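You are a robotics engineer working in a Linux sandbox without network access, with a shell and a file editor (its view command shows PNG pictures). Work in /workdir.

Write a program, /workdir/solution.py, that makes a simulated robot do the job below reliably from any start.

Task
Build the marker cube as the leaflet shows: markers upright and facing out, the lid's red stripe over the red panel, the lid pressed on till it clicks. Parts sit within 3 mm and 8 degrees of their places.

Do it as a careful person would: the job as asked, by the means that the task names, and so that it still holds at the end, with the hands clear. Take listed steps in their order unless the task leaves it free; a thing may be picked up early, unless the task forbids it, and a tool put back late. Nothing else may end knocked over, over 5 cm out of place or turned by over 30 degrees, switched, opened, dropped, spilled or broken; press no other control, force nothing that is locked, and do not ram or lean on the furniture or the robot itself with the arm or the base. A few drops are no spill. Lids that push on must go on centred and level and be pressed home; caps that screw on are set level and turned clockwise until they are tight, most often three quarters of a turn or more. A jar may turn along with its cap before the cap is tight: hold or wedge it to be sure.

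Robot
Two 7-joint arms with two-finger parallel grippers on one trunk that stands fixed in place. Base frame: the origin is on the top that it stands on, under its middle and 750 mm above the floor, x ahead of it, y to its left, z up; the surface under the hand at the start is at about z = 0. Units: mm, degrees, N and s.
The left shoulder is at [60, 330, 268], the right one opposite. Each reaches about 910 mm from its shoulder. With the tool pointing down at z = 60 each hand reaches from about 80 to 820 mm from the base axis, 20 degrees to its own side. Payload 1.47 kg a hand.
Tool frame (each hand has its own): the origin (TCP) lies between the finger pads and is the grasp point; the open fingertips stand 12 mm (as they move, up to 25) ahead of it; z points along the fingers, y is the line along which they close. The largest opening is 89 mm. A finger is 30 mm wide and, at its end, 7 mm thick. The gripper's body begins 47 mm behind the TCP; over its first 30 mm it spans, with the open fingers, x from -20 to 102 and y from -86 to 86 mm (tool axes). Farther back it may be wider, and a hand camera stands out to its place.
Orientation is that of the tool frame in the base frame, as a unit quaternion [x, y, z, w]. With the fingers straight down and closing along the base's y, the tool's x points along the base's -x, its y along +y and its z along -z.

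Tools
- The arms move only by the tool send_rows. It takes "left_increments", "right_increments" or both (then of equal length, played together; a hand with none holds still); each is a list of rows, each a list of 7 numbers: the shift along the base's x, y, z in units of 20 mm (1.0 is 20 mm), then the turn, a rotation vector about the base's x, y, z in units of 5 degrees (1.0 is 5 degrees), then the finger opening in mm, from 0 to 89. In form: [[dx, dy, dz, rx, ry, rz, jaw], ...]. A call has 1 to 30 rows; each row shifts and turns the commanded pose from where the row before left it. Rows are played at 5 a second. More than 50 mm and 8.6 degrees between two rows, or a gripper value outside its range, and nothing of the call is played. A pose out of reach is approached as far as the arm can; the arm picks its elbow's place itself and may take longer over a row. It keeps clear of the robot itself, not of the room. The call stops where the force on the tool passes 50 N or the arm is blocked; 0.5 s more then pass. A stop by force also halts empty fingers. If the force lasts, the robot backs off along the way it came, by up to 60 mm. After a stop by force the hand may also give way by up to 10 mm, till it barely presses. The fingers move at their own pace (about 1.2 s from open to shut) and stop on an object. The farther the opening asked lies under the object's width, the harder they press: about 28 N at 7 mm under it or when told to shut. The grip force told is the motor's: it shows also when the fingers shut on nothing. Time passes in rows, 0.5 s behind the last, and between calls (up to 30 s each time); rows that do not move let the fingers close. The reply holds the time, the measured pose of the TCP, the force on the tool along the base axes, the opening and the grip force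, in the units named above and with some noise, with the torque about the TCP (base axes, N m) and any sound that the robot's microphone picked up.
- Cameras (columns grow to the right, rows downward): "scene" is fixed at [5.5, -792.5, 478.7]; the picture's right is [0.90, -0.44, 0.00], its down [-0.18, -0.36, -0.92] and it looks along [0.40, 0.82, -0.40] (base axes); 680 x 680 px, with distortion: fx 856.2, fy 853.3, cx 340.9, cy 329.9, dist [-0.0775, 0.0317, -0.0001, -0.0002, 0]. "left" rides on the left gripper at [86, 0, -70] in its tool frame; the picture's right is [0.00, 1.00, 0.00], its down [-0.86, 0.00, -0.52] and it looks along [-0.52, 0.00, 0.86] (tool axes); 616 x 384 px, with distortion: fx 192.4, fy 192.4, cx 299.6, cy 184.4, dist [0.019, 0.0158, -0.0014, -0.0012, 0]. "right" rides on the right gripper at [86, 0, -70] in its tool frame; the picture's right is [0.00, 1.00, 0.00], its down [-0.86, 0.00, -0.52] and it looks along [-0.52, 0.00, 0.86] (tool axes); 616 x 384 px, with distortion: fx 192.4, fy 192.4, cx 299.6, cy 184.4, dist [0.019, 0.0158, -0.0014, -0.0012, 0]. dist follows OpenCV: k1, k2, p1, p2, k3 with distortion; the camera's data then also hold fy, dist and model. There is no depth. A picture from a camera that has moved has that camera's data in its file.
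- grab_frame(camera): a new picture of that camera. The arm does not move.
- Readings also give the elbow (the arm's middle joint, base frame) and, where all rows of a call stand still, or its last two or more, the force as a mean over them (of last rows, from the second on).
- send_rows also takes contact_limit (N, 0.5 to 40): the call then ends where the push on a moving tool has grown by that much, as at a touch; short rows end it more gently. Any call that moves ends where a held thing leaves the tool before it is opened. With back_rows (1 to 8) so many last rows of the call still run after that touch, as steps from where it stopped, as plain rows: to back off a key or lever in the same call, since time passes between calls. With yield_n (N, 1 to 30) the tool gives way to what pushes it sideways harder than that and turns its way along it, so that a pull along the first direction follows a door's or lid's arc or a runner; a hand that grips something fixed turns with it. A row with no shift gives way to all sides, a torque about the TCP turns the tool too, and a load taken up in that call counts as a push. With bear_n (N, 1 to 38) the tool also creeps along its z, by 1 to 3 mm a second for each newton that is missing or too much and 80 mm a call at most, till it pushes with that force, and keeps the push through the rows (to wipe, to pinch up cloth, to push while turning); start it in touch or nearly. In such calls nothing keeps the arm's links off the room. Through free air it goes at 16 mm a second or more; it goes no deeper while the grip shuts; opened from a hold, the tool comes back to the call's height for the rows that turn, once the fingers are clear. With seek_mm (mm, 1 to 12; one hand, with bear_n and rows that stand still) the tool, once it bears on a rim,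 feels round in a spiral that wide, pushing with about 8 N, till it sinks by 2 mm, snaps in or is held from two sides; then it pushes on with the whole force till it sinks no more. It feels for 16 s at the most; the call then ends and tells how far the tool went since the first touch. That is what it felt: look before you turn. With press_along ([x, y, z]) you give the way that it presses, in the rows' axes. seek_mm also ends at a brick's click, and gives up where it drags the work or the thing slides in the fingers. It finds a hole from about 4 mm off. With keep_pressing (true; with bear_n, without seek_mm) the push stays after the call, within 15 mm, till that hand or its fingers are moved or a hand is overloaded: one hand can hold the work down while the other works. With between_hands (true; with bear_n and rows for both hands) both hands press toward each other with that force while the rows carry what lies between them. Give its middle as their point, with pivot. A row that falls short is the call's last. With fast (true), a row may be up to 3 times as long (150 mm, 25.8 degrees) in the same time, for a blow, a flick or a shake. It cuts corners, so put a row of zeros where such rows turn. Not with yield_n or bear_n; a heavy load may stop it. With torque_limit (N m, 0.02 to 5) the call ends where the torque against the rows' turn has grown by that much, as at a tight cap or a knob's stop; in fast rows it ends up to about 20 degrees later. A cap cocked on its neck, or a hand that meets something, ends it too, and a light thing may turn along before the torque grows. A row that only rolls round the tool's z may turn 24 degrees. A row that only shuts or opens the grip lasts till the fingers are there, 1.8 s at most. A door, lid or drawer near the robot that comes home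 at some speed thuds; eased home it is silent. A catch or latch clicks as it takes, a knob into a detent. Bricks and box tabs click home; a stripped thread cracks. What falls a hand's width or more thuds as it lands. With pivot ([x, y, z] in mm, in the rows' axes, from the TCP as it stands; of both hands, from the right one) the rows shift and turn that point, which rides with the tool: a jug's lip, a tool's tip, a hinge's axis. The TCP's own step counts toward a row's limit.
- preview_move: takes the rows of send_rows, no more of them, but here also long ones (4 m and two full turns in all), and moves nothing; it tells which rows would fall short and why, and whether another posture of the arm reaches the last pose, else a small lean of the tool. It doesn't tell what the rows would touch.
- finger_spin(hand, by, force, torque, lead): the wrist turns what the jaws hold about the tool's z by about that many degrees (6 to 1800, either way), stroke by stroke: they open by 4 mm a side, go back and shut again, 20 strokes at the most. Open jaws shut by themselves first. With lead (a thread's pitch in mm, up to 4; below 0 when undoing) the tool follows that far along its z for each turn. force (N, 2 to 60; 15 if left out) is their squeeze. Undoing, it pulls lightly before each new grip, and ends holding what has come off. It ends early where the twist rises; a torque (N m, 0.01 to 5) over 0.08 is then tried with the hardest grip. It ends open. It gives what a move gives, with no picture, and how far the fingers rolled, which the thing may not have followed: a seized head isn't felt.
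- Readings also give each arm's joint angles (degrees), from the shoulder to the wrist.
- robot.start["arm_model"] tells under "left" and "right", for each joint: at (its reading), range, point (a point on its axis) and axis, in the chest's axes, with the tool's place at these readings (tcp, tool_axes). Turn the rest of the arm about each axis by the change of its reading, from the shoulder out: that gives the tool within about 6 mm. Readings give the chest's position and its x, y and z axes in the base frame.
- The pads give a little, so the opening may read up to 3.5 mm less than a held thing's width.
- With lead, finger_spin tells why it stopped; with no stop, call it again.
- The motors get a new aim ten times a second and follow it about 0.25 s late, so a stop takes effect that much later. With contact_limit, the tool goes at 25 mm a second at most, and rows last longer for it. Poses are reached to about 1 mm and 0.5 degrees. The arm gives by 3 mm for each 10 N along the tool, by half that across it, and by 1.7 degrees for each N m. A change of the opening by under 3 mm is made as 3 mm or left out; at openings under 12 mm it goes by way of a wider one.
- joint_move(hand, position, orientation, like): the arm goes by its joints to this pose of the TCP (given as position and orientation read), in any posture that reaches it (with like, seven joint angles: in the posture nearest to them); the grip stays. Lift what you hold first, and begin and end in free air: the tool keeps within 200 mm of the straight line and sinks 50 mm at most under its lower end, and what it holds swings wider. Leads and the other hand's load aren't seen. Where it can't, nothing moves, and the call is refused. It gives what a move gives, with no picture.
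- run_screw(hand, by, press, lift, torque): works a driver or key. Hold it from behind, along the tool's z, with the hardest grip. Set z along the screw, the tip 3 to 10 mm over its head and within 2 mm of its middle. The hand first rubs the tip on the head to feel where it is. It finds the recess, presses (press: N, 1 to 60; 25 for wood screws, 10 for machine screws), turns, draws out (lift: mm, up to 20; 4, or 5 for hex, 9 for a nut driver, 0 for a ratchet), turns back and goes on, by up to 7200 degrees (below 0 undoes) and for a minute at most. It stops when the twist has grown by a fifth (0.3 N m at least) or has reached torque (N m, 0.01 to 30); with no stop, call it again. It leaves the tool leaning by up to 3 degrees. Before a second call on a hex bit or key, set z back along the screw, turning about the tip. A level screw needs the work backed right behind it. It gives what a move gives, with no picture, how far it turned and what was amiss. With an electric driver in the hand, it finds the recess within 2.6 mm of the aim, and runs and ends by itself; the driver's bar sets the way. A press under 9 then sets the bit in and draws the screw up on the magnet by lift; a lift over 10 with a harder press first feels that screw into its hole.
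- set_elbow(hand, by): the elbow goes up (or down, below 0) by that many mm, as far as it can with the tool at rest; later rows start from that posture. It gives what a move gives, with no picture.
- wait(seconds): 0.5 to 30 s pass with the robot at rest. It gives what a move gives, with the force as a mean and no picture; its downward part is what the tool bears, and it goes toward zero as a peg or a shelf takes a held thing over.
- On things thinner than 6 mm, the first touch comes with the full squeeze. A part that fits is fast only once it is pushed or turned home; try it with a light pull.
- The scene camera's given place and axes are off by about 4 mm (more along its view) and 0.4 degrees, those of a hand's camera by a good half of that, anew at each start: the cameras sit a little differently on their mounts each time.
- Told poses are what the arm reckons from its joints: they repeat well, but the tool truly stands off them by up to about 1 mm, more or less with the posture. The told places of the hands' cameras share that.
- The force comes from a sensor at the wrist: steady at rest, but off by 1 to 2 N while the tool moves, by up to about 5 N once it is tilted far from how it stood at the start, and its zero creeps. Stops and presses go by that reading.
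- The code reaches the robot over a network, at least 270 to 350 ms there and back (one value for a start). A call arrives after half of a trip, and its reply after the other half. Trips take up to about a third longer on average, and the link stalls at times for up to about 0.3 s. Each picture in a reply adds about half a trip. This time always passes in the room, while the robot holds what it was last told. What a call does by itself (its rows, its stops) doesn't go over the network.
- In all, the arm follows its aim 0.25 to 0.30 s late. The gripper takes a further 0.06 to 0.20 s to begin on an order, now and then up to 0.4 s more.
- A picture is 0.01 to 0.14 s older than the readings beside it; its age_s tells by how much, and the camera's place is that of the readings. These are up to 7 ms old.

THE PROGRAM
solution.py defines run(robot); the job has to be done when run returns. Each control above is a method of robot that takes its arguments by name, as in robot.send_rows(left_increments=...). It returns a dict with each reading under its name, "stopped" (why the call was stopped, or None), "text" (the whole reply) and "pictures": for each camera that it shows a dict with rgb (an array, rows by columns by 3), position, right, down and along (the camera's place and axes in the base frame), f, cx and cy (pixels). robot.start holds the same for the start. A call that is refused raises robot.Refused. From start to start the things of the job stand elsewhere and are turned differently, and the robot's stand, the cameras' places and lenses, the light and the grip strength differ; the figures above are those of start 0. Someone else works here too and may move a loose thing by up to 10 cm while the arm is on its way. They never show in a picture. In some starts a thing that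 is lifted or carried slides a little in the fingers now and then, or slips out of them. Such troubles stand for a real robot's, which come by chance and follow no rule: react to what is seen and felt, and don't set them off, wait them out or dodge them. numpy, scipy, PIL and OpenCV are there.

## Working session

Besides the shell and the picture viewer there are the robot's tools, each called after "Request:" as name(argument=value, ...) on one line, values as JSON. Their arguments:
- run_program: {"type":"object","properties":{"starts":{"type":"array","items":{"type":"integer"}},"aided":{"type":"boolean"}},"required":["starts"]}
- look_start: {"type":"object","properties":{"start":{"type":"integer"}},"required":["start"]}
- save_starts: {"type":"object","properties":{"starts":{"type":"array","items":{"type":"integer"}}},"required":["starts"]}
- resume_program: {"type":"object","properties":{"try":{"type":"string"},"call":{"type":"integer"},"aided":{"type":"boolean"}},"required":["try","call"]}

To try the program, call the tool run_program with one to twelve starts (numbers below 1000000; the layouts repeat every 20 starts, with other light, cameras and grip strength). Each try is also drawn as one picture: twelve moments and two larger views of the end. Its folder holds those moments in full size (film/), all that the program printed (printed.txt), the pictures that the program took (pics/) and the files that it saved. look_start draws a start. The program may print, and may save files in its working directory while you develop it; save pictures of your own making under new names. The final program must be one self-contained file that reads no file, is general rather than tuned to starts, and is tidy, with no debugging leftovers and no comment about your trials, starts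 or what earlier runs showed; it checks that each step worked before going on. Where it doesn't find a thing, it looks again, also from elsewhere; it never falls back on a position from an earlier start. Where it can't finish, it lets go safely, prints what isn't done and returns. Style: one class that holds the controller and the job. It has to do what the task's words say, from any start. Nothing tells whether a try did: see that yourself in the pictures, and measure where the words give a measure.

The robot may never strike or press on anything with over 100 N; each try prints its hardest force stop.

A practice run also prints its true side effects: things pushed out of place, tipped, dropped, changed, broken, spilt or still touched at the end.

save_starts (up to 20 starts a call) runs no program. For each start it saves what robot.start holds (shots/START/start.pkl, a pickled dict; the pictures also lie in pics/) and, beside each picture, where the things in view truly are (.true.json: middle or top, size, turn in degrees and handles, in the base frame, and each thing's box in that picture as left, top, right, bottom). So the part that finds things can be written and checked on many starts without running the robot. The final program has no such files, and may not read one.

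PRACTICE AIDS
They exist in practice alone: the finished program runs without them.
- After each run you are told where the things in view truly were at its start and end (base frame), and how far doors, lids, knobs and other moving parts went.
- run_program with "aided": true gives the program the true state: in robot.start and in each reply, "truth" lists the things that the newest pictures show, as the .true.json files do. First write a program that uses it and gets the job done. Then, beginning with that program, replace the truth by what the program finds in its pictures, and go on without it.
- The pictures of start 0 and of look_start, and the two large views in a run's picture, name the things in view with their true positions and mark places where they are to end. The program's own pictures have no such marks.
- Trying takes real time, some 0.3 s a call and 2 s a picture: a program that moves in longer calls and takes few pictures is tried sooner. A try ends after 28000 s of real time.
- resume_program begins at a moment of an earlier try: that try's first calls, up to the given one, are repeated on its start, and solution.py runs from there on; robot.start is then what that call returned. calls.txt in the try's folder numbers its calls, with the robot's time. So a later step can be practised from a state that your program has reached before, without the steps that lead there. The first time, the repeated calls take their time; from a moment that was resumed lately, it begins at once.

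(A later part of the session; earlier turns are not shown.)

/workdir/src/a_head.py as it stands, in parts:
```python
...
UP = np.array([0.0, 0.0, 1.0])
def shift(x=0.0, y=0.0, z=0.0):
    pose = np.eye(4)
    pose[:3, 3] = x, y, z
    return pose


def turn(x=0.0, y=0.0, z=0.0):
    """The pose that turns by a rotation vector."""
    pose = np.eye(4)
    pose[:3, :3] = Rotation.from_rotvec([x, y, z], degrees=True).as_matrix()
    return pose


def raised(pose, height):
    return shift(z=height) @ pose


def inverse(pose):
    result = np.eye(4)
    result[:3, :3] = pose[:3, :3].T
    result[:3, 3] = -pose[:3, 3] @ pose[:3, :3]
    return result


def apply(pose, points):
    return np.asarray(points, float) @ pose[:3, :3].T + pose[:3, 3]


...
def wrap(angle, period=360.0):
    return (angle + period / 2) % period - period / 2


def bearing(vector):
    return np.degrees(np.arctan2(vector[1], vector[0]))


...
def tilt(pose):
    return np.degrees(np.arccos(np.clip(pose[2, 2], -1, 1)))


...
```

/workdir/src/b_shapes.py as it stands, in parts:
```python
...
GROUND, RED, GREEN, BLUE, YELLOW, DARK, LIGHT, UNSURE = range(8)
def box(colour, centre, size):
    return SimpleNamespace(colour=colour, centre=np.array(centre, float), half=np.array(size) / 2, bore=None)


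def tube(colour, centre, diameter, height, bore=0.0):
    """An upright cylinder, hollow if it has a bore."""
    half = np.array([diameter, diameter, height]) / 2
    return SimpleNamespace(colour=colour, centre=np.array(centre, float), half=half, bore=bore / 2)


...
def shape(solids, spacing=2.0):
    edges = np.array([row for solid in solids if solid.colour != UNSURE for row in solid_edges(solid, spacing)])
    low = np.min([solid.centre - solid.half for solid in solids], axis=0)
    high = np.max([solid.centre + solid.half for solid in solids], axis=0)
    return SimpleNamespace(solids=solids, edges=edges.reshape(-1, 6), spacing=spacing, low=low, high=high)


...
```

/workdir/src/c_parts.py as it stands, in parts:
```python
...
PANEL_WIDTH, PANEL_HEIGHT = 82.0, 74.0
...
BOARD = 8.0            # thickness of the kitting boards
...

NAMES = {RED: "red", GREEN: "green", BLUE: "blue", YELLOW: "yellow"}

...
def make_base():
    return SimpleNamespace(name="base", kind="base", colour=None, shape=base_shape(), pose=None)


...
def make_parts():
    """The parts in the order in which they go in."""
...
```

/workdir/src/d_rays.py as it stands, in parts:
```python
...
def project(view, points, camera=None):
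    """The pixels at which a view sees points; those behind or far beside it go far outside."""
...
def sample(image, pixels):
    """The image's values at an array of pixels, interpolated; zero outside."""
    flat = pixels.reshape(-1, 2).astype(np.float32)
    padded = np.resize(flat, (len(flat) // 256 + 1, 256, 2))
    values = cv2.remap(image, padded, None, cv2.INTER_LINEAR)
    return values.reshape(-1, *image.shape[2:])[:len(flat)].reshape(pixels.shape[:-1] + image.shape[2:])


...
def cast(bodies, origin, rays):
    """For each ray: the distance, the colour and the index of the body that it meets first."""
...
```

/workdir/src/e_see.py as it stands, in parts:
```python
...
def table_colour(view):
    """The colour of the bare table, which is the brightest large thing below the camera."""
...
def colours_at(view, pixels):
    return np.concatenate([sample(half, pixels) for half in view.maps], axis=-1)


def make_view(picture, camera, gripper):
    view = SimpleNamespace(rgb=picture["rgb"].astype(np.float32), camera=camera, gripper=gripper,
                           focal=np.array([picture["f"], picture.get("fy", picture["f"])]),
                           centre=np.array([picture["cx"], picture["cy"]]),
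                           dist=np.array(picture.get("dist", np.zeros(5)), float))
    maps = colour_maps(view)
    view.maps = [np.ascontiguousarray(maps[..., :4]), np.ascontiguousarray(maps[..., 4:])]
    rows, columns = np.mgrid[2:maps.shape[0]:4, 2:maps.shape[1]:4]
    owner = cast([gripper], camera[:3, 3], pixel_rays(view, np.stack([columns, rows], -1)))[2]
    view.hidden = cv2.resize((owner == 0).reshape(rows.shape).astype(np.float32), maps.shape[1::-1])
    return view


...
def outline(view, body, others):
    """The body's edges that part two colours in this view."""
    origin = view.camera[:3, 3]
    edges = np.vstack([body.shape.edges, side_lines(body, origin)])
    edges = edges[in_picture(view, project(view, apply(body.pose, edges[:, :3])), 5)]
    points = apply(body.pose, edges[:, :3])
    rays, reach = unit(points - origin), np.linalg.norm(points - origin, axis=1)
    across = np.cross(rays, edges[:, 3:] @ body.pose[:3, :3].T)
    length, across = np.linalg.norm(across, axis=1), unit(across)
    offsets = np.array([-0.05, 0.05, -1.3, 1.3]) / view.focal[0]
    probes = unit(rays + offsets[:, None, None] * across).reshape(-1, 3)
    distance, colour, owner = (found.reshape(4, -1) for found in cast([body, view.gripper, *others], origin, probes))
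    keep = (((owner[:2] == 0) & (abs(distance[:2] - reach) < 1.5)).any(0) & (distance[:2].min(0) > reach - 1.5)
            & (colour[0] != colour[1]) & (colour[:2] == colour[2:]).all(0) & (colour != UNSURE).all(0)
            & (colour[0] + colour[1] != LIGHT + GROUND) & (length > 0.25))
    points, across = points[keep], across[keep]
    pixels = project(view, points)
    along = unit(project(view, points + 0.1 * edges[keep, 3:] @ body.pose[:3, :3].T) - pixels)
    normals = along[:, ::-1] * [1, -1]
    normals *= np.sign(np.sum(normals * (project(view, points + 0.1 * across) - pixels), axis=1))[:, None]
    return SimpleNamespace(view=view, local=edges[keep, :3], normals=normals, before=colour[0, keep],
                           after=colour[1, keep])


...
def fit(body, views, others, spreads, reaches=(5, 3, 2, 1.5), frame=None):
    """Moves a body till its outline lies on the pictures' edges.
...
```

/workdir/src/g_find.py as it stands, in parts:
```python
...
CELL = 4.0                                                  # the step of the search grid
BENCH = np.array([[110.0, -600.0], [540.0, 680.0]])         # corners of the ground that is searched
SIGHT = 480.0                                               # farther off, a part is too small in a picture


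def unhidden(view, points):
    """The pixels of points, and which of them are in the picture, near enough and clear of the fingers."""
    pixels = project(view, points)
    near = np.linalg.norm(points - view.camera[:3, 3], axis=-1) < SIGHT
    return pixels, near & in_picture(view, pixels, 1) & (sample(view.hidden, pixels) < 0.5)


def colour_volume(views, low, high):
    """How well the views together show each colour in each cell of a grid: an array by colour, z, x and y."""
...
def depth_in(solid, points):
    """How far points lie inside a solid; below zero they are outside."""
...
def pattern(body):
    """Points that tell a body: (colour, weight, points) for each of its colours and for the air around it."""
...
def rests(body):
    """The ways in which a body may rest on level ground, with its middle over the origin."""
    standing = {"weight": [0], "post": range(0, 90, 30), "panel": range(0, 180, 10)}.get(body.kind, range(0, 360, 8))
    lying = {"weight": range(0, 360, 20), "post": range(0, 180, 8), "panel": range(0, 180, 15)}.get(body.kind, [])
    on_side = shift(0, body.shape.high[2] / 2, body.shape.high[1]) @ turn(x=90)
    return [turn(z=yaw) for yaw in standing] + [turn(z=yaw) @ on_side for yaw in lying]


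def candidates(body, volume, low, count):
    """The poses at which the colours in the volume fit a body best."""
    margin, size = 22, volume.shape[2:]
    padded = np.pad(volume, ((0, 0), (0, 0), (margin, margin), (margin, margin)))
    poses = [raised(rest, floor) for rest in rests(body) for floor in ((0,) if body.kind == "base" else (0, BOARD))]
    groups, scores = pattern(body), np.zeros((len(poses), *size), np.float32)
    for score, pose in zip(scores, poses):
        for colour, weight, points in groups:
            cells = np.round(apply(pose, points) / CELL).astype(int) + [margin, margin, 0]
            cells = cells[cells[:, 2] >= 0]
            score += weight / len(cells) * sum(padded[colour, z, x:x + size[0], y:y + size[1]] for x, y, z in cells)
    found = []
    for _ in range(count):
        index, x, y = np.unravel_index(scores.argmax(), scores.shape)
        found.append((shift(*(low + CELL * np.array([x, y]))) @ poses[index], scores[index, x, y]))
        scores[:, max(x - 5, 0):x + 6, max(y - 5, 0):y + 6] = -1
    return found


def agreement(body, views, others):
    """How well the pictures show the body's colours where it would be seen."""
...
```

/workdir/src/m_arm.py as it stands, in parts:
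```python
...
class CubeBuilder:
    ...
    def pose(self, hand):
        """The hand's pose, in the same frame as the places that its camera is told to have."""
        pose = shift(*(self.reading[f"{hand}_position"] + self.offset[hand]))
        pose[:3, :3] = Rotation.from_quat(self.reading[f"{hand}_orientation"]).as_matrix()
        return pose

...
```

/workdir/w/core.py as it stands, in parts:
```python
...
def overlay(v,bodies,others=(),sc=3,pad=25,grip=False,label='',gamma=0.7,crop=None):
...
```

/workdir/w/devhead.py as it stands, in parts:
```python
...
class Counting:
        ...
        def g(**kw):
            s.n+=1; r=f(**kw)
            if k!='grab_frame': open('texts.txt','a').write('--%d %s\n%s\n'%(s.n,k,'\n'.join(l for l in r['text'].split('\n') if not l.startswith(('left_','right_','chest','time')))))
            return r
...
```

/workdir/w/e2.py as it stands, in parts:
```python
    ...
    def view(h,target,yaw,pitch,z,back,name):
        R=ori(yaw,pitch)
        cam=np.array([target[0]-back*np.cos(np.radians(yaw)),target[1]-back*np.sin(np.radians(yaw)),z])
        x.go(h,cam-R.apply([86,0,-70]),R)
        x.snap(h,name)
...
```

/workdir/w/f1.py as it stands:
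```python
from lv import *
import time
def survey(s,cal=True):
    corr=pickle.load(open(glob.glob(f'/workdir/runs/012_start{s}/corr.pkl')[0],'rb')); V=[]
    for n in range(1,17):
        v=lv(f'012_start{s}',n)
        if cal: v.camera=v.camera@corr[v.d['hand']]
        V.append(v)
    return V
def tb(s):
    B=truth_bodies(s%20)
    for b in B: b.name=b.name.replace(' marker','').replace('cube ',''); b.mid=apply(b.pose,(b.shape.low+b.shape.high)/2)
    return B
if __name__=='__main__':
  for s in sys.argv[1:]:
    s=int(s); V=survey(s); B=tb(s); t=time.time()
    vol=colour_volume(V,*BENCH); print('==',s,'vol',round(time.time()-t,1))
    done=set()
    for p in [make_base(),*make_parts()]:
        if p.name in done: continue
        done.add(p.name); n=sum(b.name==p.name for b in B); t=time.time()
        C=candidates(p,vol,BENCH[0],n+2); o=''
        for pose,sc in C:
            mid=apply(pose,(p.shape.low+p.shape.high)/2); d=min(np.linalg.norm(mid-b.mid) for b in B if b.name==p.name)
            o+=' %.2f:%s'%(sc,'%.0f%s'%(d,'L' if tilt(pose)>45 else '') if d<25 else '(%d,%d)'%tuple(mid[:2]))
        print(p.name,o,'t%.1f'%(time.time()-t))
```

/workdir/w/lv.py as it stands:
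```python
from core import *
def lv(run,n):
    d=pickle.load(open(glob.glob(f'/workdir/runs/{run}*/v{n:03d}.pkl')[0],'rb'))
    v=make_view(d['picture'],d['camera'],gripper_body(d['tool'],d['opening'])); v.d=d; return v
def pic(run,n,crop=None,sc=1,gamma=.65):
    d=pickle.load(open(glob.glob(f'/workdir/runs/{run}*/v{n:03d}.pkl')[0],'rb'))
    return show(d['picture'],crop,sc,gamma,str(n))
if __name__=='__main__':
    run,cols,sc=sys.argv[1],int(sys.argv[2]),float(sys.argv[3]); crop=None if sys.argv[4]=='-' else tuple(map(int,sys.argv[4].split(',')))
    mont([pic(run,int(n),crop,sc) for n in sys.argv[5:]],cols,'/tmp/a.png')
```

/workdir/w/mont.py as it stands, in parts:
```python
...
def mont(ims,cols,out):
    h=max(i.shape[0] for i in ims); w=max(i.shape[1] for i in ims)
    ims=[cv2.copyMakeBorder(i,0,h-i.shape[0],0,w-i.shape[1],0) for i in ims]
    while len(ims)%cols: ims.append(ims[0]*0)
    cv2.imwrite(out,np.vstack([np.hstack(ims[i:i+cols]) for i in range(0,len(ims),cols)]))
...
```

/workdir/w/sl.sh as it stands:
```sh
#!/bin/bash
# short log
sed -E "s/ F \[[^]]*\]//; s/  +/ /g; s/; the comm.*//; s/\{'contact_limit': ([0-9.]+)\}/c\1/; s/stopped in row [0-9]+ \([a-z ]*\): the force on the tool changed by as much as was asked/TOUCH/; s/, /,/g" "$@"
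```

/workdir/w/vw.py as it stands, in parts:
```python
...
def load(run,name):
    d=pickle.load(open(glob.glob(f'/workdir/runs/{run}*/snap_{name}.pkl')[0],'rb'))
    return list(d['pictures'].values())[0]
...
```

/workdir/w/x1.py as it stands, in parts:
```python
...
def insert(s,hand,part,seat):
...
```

```bash
cd /workdir; cat >> src/g_find.py <<'EOF'


def middle(body):
    return apply(body.pose, (body.shape.low + body.shape.high) / 2)


def at(body, pose):
    return SimpleNamespace(**{**vars(body), "pose": pose})


def overlaps(body, others):
    """Whether a good part of a body lies where others are."""
    points = apply(body.pose, pattern(body)[0][2])
    depths = [depth_in(solid, apply(inverse(other.pose), points)) for other in others for solid in other.shape.solids
              if solid.colour != UNSURE and np.linalg.norm(middle(other) - middle(body)) < 150]
    return bool(depths) and np.mean(np.max(depths, axis=0) > -1.5) > 0.3


def likenesses(body):
    """The poses at which a panel fills the same room and only its marker differs."""
    centre = shift(z=PANEL_HEIGHT / 2)
    return [body.pose @ centre @ turn(z=flip) @ turn(y=roll) @ inverse(centre) for flip in (0, 180) for roll in (0, 180)]


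def best_views(body, views, count):
    """The nearest views that show the body's middle."""
    point = middle(body)
    showing = [view for view in views if unhidden(view, point[None])[1][0]]
    return sorted(showing, key=lambda view: np.linalg.norm(view.camera[:3, 3] - point))[:count]


def settled(body, views, others):
    """Fits a roughly placed body freely; its quality says how much the result looks like it."""
    views = best_views(body, views, 5)
    if body.kind == "panel":
        body = max((at(body, pose) for pose in likenesses(body)), key=lambda like: agreement(like, views, others))
    spreads = [10, 10, 0, 0, 0, 10] if body.kind == "base" else [10, 10, 6, 2, 2, 10]
    body = fit(body, views, others, spreads, (6, 4, 2.5, 1.5), shift(*middle(body)))
    body.quality = body.score * agreement(body, views, others)
    return body
EOF
cat > w/f2.py <<'EOF'
from f1 import *
for s in sys.argv[1:]:
    s=int(s); V=survey(s); B=tb(s); t=time.time()
    vol=colour_volume(V,*BENCH); print('==',s)
    P=make_parts(); known=[]; done=set()
    for p in [make_base(),*P[::-1]]:
        if p.name in done: continue
        done.add(p.name); n=sum(b.name==p.name for b in B); t=time.time()
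        C=[at(p,pose) for pose,sc in candidates(p,vol,BENCH[0],n+10)]
        C=[c for c in C if not overlaps(c,known)][:n+2]; o=''
        F=sorted((settled(c,V,known) for c in C),key=lambda f:-f.quality)
        for f in F:
            b=min((b for b in B if b.name==p.name),key=lambda b:np.linalg.norm(middle(f)-b.mid)); d=np.linalg.norm(middle(f)-b.mid)
            yaw='' if p.kind=='weight' else 'y%.0f'%wrap(bearing(f.pose[:,0])-bearing(b.pose[:,0]),90 if p.kind=='post' else 360)
            o+=' | %.2f(s%.2f) %s'%(f.quality,f.score,'%.0f t%.0f %s'%(d,tilt(f.pose),yaw) if d<25 else '(%d,%d)'%tuple(middle(f)[:2]))
        known+=F[:n]
        print(p.name[:6],o,'T%.0f'%(time.time()-t))
EOF
cd w; python f2.py 100 104 112
```

```text
== 100
base  | 0.80(s0.91) 1 t0 y-0 | 0.10(s0.23) (322,10) | 0.10(s0.22) (273,45) T2
lid  | 0.69(s0.81) 0 t1 y0 | 0.10(s0.14) (405,-100) | 0.10(s0.16) (393,-484) T1
red pa  | 0.65(s0.72) 1 t180 y-179 | 0.58(s0.65) 2 t1 y-0 | 0.42(s0.50) 5 t179 y180 T1
blue p  | 0.61(s0.72) 2 t1 y0 | 0.22(s0.36) (219,58) | 0.07(s0.15) (189,91) T1
green   | 0.60(s0.83) 1 t1 y0 | 0.08(s0.20) (368,-246) | 0.06(s0.20) (368,-244) T1
yellow  | 0.67(s0.73) 2 t1 y0 | 0.66(s0.72) 2 t1 y0 | 0.66(s0.72) 2 t179 y-180 T1
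corner  | 0.77(s0.79) 1 t0 y-0 | 0.64(s0.70) 2 t0 y-1 | 0.61(s0.64) 3 t2 y-5 | 0.44(s0.48) 2 t1 y-13 | 0.41(s0.45) (307,250) | 0.14(s0.22) (150,208) T1
steel   | 0.85(s0.94) 2 t3  | 0.48(s0.58) (209,-317) | 0.43(s0.55) (209,-300) T1
brass   | 0.84(s0.91) 2 t1  | 0.74(s0.86) 4 t89  | 0.22(s0.32) 15 t90  | 0.19(s0.36) (261,-338) T1
== 104
base  | 0.58(s0.68) 2 t0 y0 | 0.09(s0.20) (400,40) | 0.08(s0.18) 23 t0 y-0 T2
lid  | 0.61(s0.73) 1 t0 y-0 | 0.14(s0.27) (419,-205) | 0.10(s0.15) (385,-124) T1
red pa  | 0.56(s0.78) 2 t0 y0 | 0.11(s0.24) (369,-282) | 0.08(s0.22) (369,-254) T1
blue p  | 0.68(s0.80) 2 t1 y-0 | 0.10(s0.22) (354,136) | 0.08(s0.21) (221,106) T1
green   | 0.53(s0.83) 2 t0 y-0 | 0.12(s0.26) (434,-369) | 0.05(s0.14) (419,-263) T1
yellow  | 0.75(s0.84) 2 t2 y0 | 0.72(s0.81) 2 t2 y0 | 0.32(s0.40) 12 t2 y-1 T1
corner  | 0.74(s0.79) 2 t1 y-5 | 0.72(s0.78) 2 t1 y-3 | 0.64(s0.65) 2 t0 y-2 | 0.40(s0.43) (401,282) | 0.33(s0.35) 3 t4 y-26 | 0.13(s0.22) (223,225) T2
steel   | 0.67(s0.77) 2 t91  | 0.62(s0.68) (404,429) | 0.55(s0.67) (426,-317) T1
brass   | 0.83(s0.99) 2 t1  | 0.82(s0.95) 4 t1  | 0.79(s0.88) 2 t1  | 0.20(s0.30) 16 t88  T1
== 112
base  | 0.62(s0.73) 2 t0 y-0 | 0.09(s0.21) (381,73) | 0.09(s0.20) 24 t0 y-0 T2
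lid  | 0.81(s0.93) 1 t0 y-0 | 0.19(s0.25) (384,-87) | 0.11(s0.16) (367,-88) T1
red pa  | 0.61(s0.84) 1 t1 y1 | 0.28(s0.49) 7 t3 y-180 | 0.05(s0.17) (358,-241) T1
blue p  | 0.69(s0.85) 1 t178 y180 | 0.10(s0.24) (245,163) | 0.09(s0.17) (242,91) T1
green   | 0.56(s0.84) 1 t1 y1 | 0.11(s0.26) (436,-369) | 0.06(s0.19) (416,-256) T1
yellow  | 0.65(s0.73) 2 t1 y0 | 0.58(s0.64) 2 t0 y0 | 0.38(s0.49) 10 t2 y-0 T1
corner  | 0.74(s0.75) 1 t0 y1 | 0.69(s0.76) 1 t0 y-3 | 0.50(s0.51) 2 t1 y-1 | 0.24(s0.26) (397,263) | 0.24(s0.27) 8 t3 y-28 | 0.22(s0.27) (399,373) T2
steel   | 0.61(s0.76) 2 t93  | 0.34(s0.40) (400,347) | 0.14(s0.22) (273,-294) T0
brass   | 0.85(s0.92) 1 t1  | 0.80(s0.92) 1 t2  | 0.29(s0.42) 19 t89  | 0.26(s0.34) 16 t89  T1
```

```bash
cd /workdir; grep -n "====\|grip\|view" runs/007_start1/log.txt | awk '/====/{print} /grip/{match($0,/ o [0-9.]+ [0-9.]+/); print "   ",substr($0,RSTART,RLENGTH)} /view/{printf "%s ",$3}' | tr '\n' ' ' | cut -c1-1500; echo; python - <<'EOF'
import pickle
s=pickle.load(open('/workdir/shots/0/start.pkl','rb'))
for j in s['arm_model']['left']['joints'] if isinstance(s['arm_model']['left'],dict) and 'joints' in s['arm_model']['left'] else [s['arm_model']['left']]: print(j)
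EOF
```

```text
1 2 3 4 14:==== brass weight 5 6      o 13.7 23.3 7 8 9 10 11 12      o 28.1 0.1 13 48:==== brass weight 14 15      o 14.0 21.4 16 17 18 19 20 21      o 27.7 0.0 22 82:==== steel weight 23 24      o 14.0 22.0 25 26 27 28 29 30      o 28.1 0.0 31 116:==== corner post 32 33      o 18.0 23.7 34 35 36 37 38 39      o 32.4 0.2 40 150:==== corner post 41 42      o 18.0 26.1 43 44 45 46 47 48      o 32.4 0.1 49 184:==== corner post 50 51      o 18.0 22.4 52 53 54 55 56 57      o 32.4 0.0 58 218:==== corner post 59 60      o 18.0 22.3 61 62 63 64 65 66      o 31.7 0.0 67 68 69 70 71 262:==== yellow panel 72 73      o 4.0 23.6 74 75 76 77 78 79      o 22.0 0.0 80 297:==== green panel 81 82      o 4.0 23.9 83 84 85 86 87 88      o 22.0 0.0 89 331:==== blue panel 90 91      o 4.0 23.7 92 93 94 95 96 97      o 22.0 0.1 98 365:==== red panel 99 100      o 4.0 23.7 101 102 103 104 105 106      o 22.0 0.0 107 399:==== lid 108 109      o 47.9 24.6 110 111 112 113 114 115      o 66.2 0.0 116 

{'at': [37.12, -22.74, -15.56, 121.92, -6.0, 80.11, -156.19], 'range': [[-175.0, 175.0], [-116.0, 118.0], [-175.0, 175.0], [-3.0, 181.0], [-175.0, 175.0], [-95.0, 178.0], [-175.0, 175.0]], 'point': [[60.0, 330.0, 0.0], [60.0, 330.0, 0.0], [-30.3, 398.4, 270.3], [15.4, 381.4, 289.8], [339.6, 247.6, 307.0], [339.6, 247.6, 307.0], [409.1, 216.9, 210.0]], 'axis': [[0.0, 0.0, -1.0], [0.6035, 0.7973, 0.0], [0.3082, -0.2333, -0.9223], [0.3842, 0.9174, -0.1037], [-0.9016, 0.397, 0.1716], [0.4028, 0.9153, -0.0008], [0.0002, 0.0008, 1.0]], 'slides': [False, False, False, False, False, False, False], 'tcp': [409.1, 216.8, 60.2], 'tool_axes': [[-1.0, -0.001, 0.0002], [-0.001, 1.0, -0.0008], [-0.0002, -0.0008, -1.0]]}
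```

```bash
cd /workdir/w; cat > /tmp/m.py <<'EOF'
import sys; sys.path.insert(0,'/workdir/w')
from lv import *
ims=[]
rails=shape([box(DARK,(0,y,4),(60,4,8)) for y in (-4.5,4.5)])
for n in (90,99,108):
    v=lv('007_start1',n)
    B=[SimpleNamespace(shape=rails,pose=shift(x,-358,8)@turn(z=-90)) for x in (315,425,260,370)]
    ims.append(overlay(v,B,sc=3,pad=25))
mont(ims,2,'/tmp/a.png')
EOF
python /tmp/m.py
```

```text
(no output)
```

View /tmp/a.png

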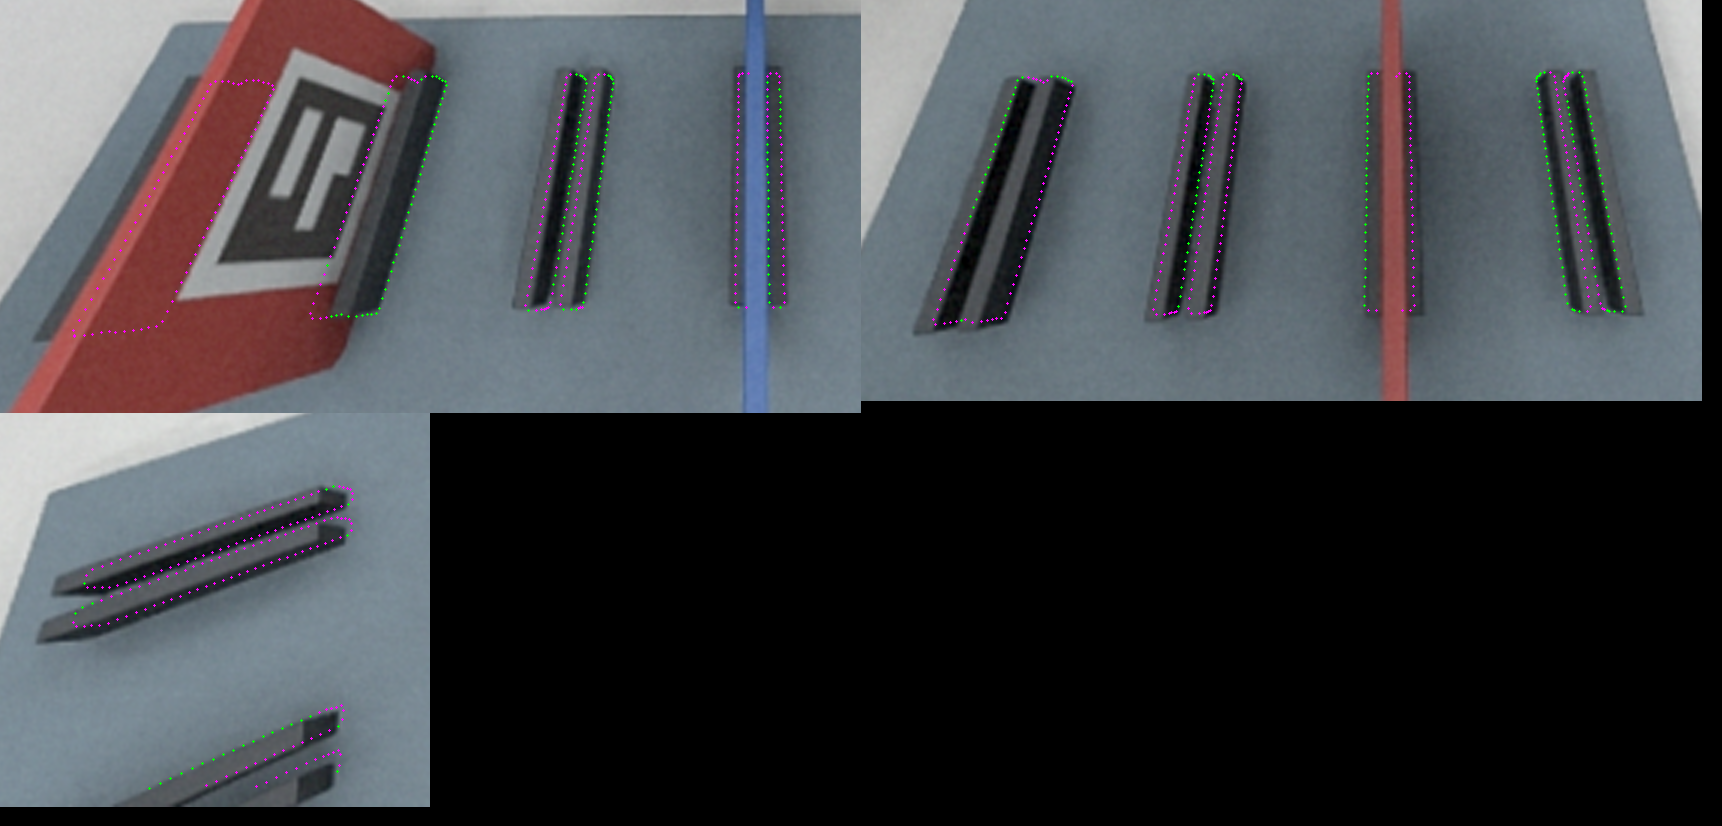

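```bash
cd /workdir/w; cat > /tmp/m.py <<'EOF'
import sys; sys.path.insert(0,'/workdir/w')
from lv import *
ims=[]
rails=shape([box(DARK,(0,y,7),(60,4,14)) for y in (-4.7,4.7)])
v=lv('007_start1',99)
ims.append(overlay(v,[SimpleNamespace(shape=rails,pose=shift(x,-358,8)@turn(z=-90)) for x in (315,425,260)],sc=2,pad=15))
pin=shape([tube(DARK,(0,0,15),5,30)])
for n in (59,60):
    v=lv('007_start1',n)
    ims.append(overlay(v,[SimpleNamespace(shape=pin,pose=shift(400,y,8)) for y in (374,318,262,206)],sc=1.5,pad=25))
mont(ims,3,'/tmp/a.png')
EOF
python /tmp/m.py
```

```text
(no output)
```

View /tmp/a.png

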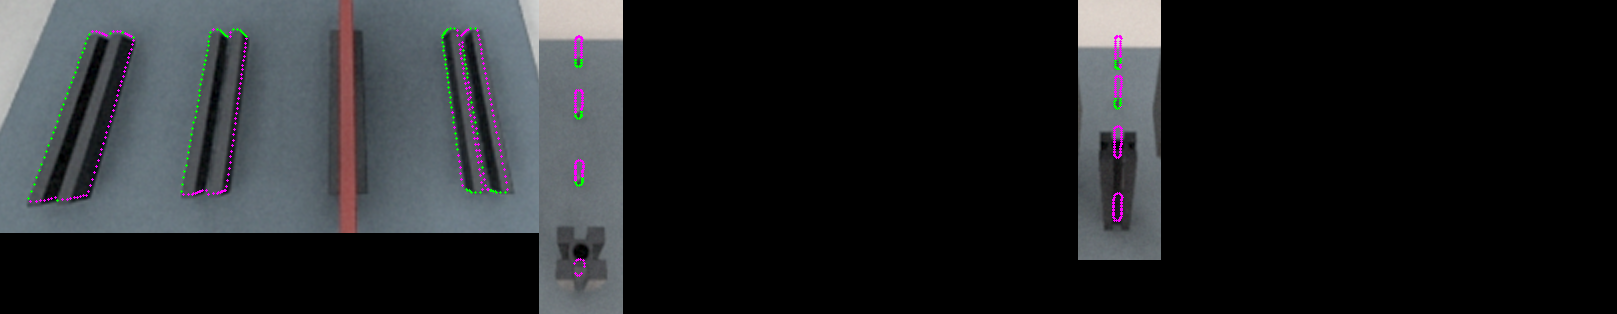

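```bash
cd /workdir/w; cat x4.py; sed -n 116,149p ../runs/007_start1/log.txt | cut -c1-210 | ./sl.sh; sed -n 399,440p ../runs/007_start1/log.txt | grep -A3 INSERT | cut -c1-260
```

```text
def run(robot):
    s=CubeBuilder(Counting(robot))
    for h in HANDS:
        p=s.pose(h); s.move(h,raised(p,340-p[2,3]))
    for y,x in ((120,330),(0,330),(-120,330),(0,250)):
      for foot in (1,0):
        log('====',x,y,foot)
        for h in HANDS: s.unwind(h,REST[h])
        part=shift(x,y,160)@turn(x=45)
        give=part@(tool_pose((0,18,11),-90,90) if foot else tool_pose((0,18,11),90,-90))
        take=part@tool_pose((0,0,53),180)
        s.jaw={'left':22.,'right':28.}
        s.travel('left',tool_pose((300,450,160),90 if foot else 200),160)
        s.travel('left',tool_pose(give[:3,3],tool_yaw(give)),160); s.move('left',give); log(s.reading['left_elbow'])
        hov=take@shift(z=-70)
        s.travel('right',tool_pose((take@shift(z=-150))[:3,3],180),160)
        s.move('right',take@shift(z=-150)); log(s.reading['right_elbow'])
        s.move('right',hov@shift(x=-50),contact_limit=8)
        if y==120: s.look('right')
        s.move('right',hov,take,contact_limit=6); log(s.reading['right_elbow'])
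        if y==120: s.look('right'); s.look('left')
        s.move('left',give@shift(z=-60),contact_limit=6)
        s.travel('left',REST['left']); s.travel('right',REST['right'])
==== corner post
 mv76 l t119 [400.4 446.2 129.9] y90 e [ 0.4 2.2 -0.1 -0.1 -0.2 -0.2] o 88.9 0.1 J [14,-15,-33,148,-11,45,-100] 
 view 32 left
fit corner post (399.74 373.27 8.04 y-89.8 t0.0) 0.89 35
 mv78 l t122 [399.4 372.2 121. ] y-270 e [-0.3 -1.1 -0. 0.1 0.2 -0. ] o 32.0 0.0 J [18,-16,-25,151,-10,44,-89] 
 view 33 left
fit1 corner post (399.78 373.22 8.04 y-88.8 t0.0) 0.95 171
fit2 corner post (399.79 373.49 7.33 y-89.2 t0.0) 0.94 207
 mv80 l t125 [400.1 373.7 84.2] y-269 e [ 0.3 0.2 -0.1 0.1 0.1 -0.2] o 32.0 0.1 J [19,-10,-27,154,-8,36,-91] c8 
 mv81 l t126 [400. 373.7 84.2] y-269 e [0. 0. 0. 0. 0. 0.] o 18.0 23.7 J [19,-10,-27,154,-8,36,-91] grip 
 view 34 left
hold before [ 0.81 -1.17 -0.28 0.12 -0.04 -0.21]
held [ 0.31 -0.46 -0.54 0.42 -0.4 -0.41] 0.86 50
 mv83 l t129 [399.6 373.5 114.4] y-269 e [-0.2 0. 0.1 0.2 0. 0.3] o 18.0 23.1 J [18,-15,-25,152,-10,42,-89] 
 mv84 l t130 [399.7 372.8 201.9] y-269 e [-0.1 -0.7 -0.1 -0.1 -0.1 -0.2] o 18.0 23.6 J [17,-25,-22,144,-11,60,-88] 
 view 35 left
held [ 0.5 -0.39 -0.45 0.38 -0.2 -0.45] 0.95 82
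 mv86 l t135 [ 270.5 -119. 193. ] y-176 e [-0.1 0.3 0.3 -0. 0. -0. ] o 18.0 23.2 J [31,8,35,114,-6,59,73] 
 view 36 left
held [ 0.52 -0.44 -0.47 0.48 -0.2 -0.22] 1.0 77
base (282.10 -72.18 -0.50 y93.7 t0.0) 0.9 408
 mv88 l t138 [ 329.9 -114.6 184.8] y-176 e [-0.2 0.5 0.6 -0.1 0. -0.1] o 18.0 23.4 J [29,14,32,110,-8,59,68] 
 view 37 left
held [ 0.63 -0.43 -0.49 0.43 -0.11 -0.32] 1.0 77
base1 (281.41 -72.30 -0.93 y93.6 t0.0) 0.87 371
base2 (281.70 -72.17 -0.79 y93.6 t0.0) 0.89 648
 mv90 l t140 [ 330. -115.5 179.5] y-176 e [ 0.3 -0.3 -0.9 0.5 -0.2 0.1] o 18.0 23.5 J [30,14,32,110,-9,59,69] 
 view 38 left
 mv92 l t146 [ 330.5 -115.3 90.2] y-176 e [ 0.8 -0.1 2.8 -0.3 -0.1 0.2] o 18.0 23.2 J [32,22,29,115,-15,46,73] c6 
INSERT corner post [ 0.85 -0.07 -0.22 -0.34 -0.09 0.17] None
 view 39 left
 mv94 l t148 [ 329.8 -115.3 88.3] y-176 e [0. 0. 0. 0. 0. 0.] o 32.4 0.2 J [32,22,29,116,-15,45,73] grip 
 mv95 l t150 [ 329.3 -114.4 149.9] y-176 e [-0.5 0.9 -0.1 0. 0. 0. ] o 32.4 0.1 J [30,16,31,113,-10,54,70] 
 view 40 left
INSERT lid [-0.76  0.07  8.82 -0.07  0.08  0.21] stopped in row 2 (right hand): the force on the tool changed by as much as was asked; the commanded pose now lies on the row's line, as far along as the tool got
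  mv271 r t468 [283.  -71.5 135. ] y-87 e [-0.1  0.7 -2.1  0.1  0.4  0. ] F [-12.5  -6.1  26.9] o 47.9 25.3 J [1, -24, 48, 150, 24, 50, -62] {'bear_n': 30}  ('heard', 'snap')
-11.4, 139.0, -7.7, 81.3, -96.0]
left_elbow: [-91.8, 344.1, 523.9]
```

```bash
cd /workdir; python - <<'EOF'
p='src/g_find.py'; s=open(p).read()
s=s[:s.index('def likenesses(body):')]
s+='''def likenesses(body):
    """The poses from which a fit has to start to tell which way round a body is."""
    centre = shift(*(body.shape.low + body.shape.high) / 2)
    turns = {"panel": [turn(z=flip) @ turn(y=roll) for flip in (0, 180) for roll in (0, 180)],
             "post": [turn(z=spin) for spin in ((0, -22, 22, 45) if tilt(body.pose) < 45 else (0,))]}
    return [body.pose @ centre @ turned @ inverse(centre) for turned in turns.get(body.kind, [np.eye(4)])]


def levelled(body):
    """The pose at which a body rests flat on the table or a board, if it nearly does."""
    upward, centre = body.pose[2, :3], middle(body)
    axis = np.argmax(abs(upward))
    lean = np.degrees(np.cross(body.pose[:3, axis] * np.sign(upward[axis]), UP))
    bottom = centre[2] - (body.shape.high - body.shape.low)[axis] / 2
    floor = BOARD if bottom > BOARD / 2 else 0
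    if np.linalg.norm(lean) > (2.5 if body.kind in ("base", "lid") else 6) or abs(bottom - floor) > 4:
        return None
    return shift(*centre + (floor - bottom) * UP) @ turn(*lean) @ shift(*-centre) @ body.pose


def rated(body, views, others):
    body.quality = body.score * agreement(body, views, others)
    return body


def settled(body, views, others, starts=None):
    """Fits a roughly placed body; its quality, from 0 to 1, says how much the result looks like it."""
    frame, depth = shift(*middle(body)), 6 if len(views) > 1 else 1
    fits = [fit(at(body, pose), views, others, [10, 10, depth, 1.5, 1.5, 10], (7, 4, 2.5, 1.5), frame)
            for pose in starts or [body.pose]]
    body = max((rated(fitted, views, others) for fitted in fits), key=lambda fitted: fitted.quality)
    level = levelled(body)
    if level is not None:
        body = fit(at(body, level), views, others, [3, 3, 0.5, 0, 0, 3], (2.5, 1.5), shift(*middle(body)))
    return rated(body, views, others)


def find(body, views, others, volume, low):
    """The body where it fits the pictures best and nothing else is, or None."""
    rough = [at(body, pose) for pose in candidates(body, volume, low, 16)]
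    found = []
    for guess in [guess for guess in rough if not overlaps(guess, others)][:4]:
        showing = [view for view in views if unhidden(view, middle(guess)[None])[1][0]]
        showing.sort(key=lambda view: np.linalg.norm(view.camera[:3, 3] - middle(guess)))
        found.append(settled(guess, showing[:5], others, likenesses(guess)))
    found = [fitted for fitted in found if fitted.quality > RECOGNISED and not overlaps(fitted, others)]
    return max(found, key=lambda fitted: fitted.quality, default=None)
'''
s=s.replace('''in a picture


def unhidden''','''in a picture
RECOGNISED = 0.38                                           # the least quality of a fit that is believed


def unhidden''')
s=s.replace("found.append((shift(*(low + CELL * np.array([x, y]))) @ poses[index], scores[index, x, y]))","found.append(shift(*(low + CELL * np.array([x, y]))) @ poses[index])")
s=s.replace('''poses = [raised(rest, floor) for rest in rests(body) for floor in ((0,) if body.kind == "base" else (0, BOARD))]''','''poses = [raised(rest, floor) for rest in rests(body) for floor in (0, BOARD)]''')
open(p,'w').write(s)
p='src/c_parts.py'; s=open(p).read()
s=s.replace('''NAMES = {''','''def rails_shape():
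    """The holder in which a panel stands on its board."""
    return shape([box(DARK, (0, side * 4.7, 7), (60, 4, 14)) for side in (-1, 1)])


NAMES = {''')
open(p,'w').write(s)
p='src/e_see.py'; s=open(p).read()
s=s.replace("def make_view(picture, camera, gripper):","def make_view(picture, camera, gripper, loads=()):")
s=s.replace("camera=camera, gripper=gripper,","camera=camera, gripper=gripper, loads=loads,")
s=s.replace("owner = cast([gripper], camera","owner = cast([gripper, *loads], camera").replace("cv2.resize((owner == 0)","cv2.resize((owner >= 0)")
s=s.replace("    distance, colour, owner = (found.reshape(4, -1) for found in cast([body, view.gripper, *others], origin, probes))","    bodies = [body, view.gripper, *view.loads, *others]\n    distance, colour, owner = (found.reshape(4, -1) for found in cast(bodies, origin, probes))")
open(p,'w').write(s)
EOF
cat > w/f2.py <<'EOF'
from f1 import *
for s in sys.argv[1:]:
    s=int(s); V=survey(s); B=tb(s); t=time.time()
    vol=colour_volume(V,*BENCH); o='== %d '%s
    P=make_parts(); known=[]
    for p in [make_base(),*P[::-1]]:
        f=find(p,V,known,vol,BENCH[0])
        if f is None: o+=' | %s NONE'%p.name; continue
        b=min((b for b in B if b.name==p.name),key=lambda b:np.linalg.norm(middle(f)-b.mid)); d=np.linalg.norm(middle(f)-b.mid)
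        yaw='' if p.kind=='weight' else 'y%.0f'%wrap(bearing(f.pose[:,0])-bearing(b.pose[:,0]),90 if p.kind=='post' else 360)
        o+=' |%s %.2f %s'%(p.name[:2],f.quality,'%.0f%s%s'%(d,'t%.0f'%tilt(f.pose) if tilt(f.pose)>.5 else '',yaw) if d<25 else 'FALSE(%d,%d)'%tuple(middle(f)[:2]))
        known.append(f)
        if p.kind=='panel': known.append(SimpleNamespace(shape=rails_shape(),pose=f.pose))
    print(o,'T%.0f'%(time.time()-t))
EOF
cd w; (python f2.py 100 103 104 105 109 & python f2.py 110 112 113 117 118; wait)
```

```text
== 110  |ba 0.64 1y-0 |li 0.79 1t8y-0 |re 0.56 3y-0 |bl 0.56 1t180y180 |gr 0.46 2y-0 |ye 0.58 1t180y180 |co 0.78 1y-4 |co 0.79 1y-2 |co 0.72 1y-1 |co 0.76 1y-0 |st 0.58 1 |br 0.72 1 |br 0.59 1 T42
== 112  |ba 0.63 2y-0 |li 0.81 1y-0 |re 0.60 1y1 |bl 0.58 2y-0 |gr 0.55 1y0 |ye 0.65 2t180y-179 |co 0.74 1y-0 |co 0.70 1y-2 |co 0.62 2y1 |co 0.72 2y-2 |st 0.62 2t90 |br 0.75 1 |br 0.66 1 T39
== 113  |ba 0.67 1y1 |li 0.79 1y1 |re 0.63 1y1 |bl 0.60 2t180y180 |gr 0.53 1y0 |ye 0.66 2y1 |co 0.67 1y-5 |co 0.61 1y-5 |co 0.57 2y-3 |co 0.64 2y-1 |st 0.61 1t90 |br 0.68 2 |br 0.58 1 T44
== 117  |ba 0.72 1y-0 |li 0.72 1y-0 |re 0.57 1y0 |bl 0.64 1t180y180 | green panel NONE |ye 0.70 1y0 |co 0.73 2y2 |co 0.77 2y-4 |co 0.68 2y-5 |co 0.69 2y-9 |st 0.54 2 |br 0.68 2 |br 0.56 1 T45
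== 118  |ba 0.64 2y0 |li 0.71 0y0 |re 0.63 1y0 |bl 0.70 1y-0 |gr 0.55 0y0 |ye 0.70 0y0 |co 0.74 1y0 |co 0.70 2y-7 |co 0.72 2y-6 |co 0.73 1y-2 |st 0.57 1 |br 0.70 1t90 |br 0.58 1 T48
== 100  |ba 0.80 2y-0 |li 0.70 1y0 |re 0.73 1y1 |bl 0.59 2t180y-180 |gr 0.60 1y0 |ye 0.70 2t180y-180 |co 0.78 1y-0 |co 0.81 2y-1 |co 0.74 2y-0 |co 0.77 2y-1 |st 0.72 1 |br 0.77 1 |br 0.75 2t90 T38
== 103  |ba 0.74 1y0 |li 0.80 1t5y0 |re 0.57 1y0 |bl 0.69 1t180y180 |gr 0.61 1y0 |ye 0.76 1t180y-180 |co 0.78 1y-3 |co 0.74 1y-1 |co 0.70 1y0 |co 0.79 1y-1 |st 0.51 1 |br 0.85 8t90 |br 0.66 1 T41
== 104  |ba 0.58 2y0 |li 0.61 1y-0 |re 0.64 2y-0 |bl 0.64 1y-0 |gr 0.54 1y-0 |ye 0.62 1t180y-180 |co 0.78 2y-3 |co 0.77 2y-3 |co 0.67 2y-2 |co 0.80 2y-1 |st 0.64 2t90 |br 0.82 2 |br 0.64 2 T44
== 105  |ba 0.82 1y0 |li 0.69 2t6y-0 |re 0.56 1y0 |bl 0.67 2y-0 |gr 0.43 2y0 |ye 0.74 2y0 |co 0.85 1y1 |co 0.78 1y-2 |co 0.77 1y-4 |co 0.86 1y-3 |st 0.67 1 |br 0.68 1 |br 0.67 2 T48
== 109  |ba 0.64 1y-0 |li 0.66 0y-0 |re 0.59 1y0 |bl 0.58 1t180y179 |gr 0.46 2y1 |ye 0.62 1y0 |co 0.80 2y-2 |co 0.82 2y-0 |co 0.72 2y0 |co 0.73 2y0 |st 0.66 1t90 |br 0.80 2 |br 0.80 2t90 T47
```

```bash
cd /workdir/w; cat > /tmp/m.py <<'EOF'
import sys; sys.path.insert(0,'/workdir/w')
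from f1 import *
ims=[]
for s in (117,105):
    V=survey(s); B=tb(s); g=[b for b in B if b.name=='green panel'][0]
    sh=[v for v in V if unhidden(v,middle(g)[None])[1][0]]; sh.sort(key=lambda v:np.linalg.norm(v.camera[:3,3]-middle(g)))
    for v in sh[:5]:
        im=overlay(v,[g],[b for b in B if b is not g],sc=2.5,pad=8); ims.append(im[:220,:220])
        pts=apply(g.pose,[(x,0,z) for x in (-33,33) for z in (45,55,65)]); px=project(v,pts)
        print(s,v.d['hand'],sample(v.rgb,px).mean(0).round(),table_colour(v),colours_at(v,px).mean(0)[1:7],round(agreement(g,[v],[b for b in B if b is not g]),2))
mont(ims,5,'/tmp/a.png')
EOF
python /tmp/m.py
```

```text
117 right [52. 91. 64.] [173. 180. 177.] [0. 1. 0. 0. 0. 0.] 0.7
117 right [35. 66. 44.] [160. 167. 164.] [0. 1. 0. 0. 0. 0.] 0.67
117 right [39. 67. 47.] [166. 173. 170.] [0.   0.88 0.   0.   0.02 0.04] 0.57
117 right [48. 71. 54.] [171. 178. 175.] [0.   0.81 0.   0.   0.06 0.04] 0.28
117 left [15. 26. 15.] [170. 159. 148.] [0.  0.5 0.  0.  0.  0. ] 0.49
105 right [54. 82. 56.] [215. 201. 188.] [0. 1. 0. 0. 0. 0.] 0.7
105 right [43. 65. 42.] [203. 190. 178.] [0.   0.96 0.   0.   0.02 0.  ] 0.61
105 right [36. 63. 39.] [202. 189. 177.] [0. 1. 0. 0. 0. 0.] 0.6
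105 right [34. 61. 36.] [201. 188. 176.] [0. 1. 0. 0. 0. 0.] 0.63
105 right [19. 32. 20.] [192. 180. 169.] [0.  0.5 0.  0.  0.  0. ] 0.55
```

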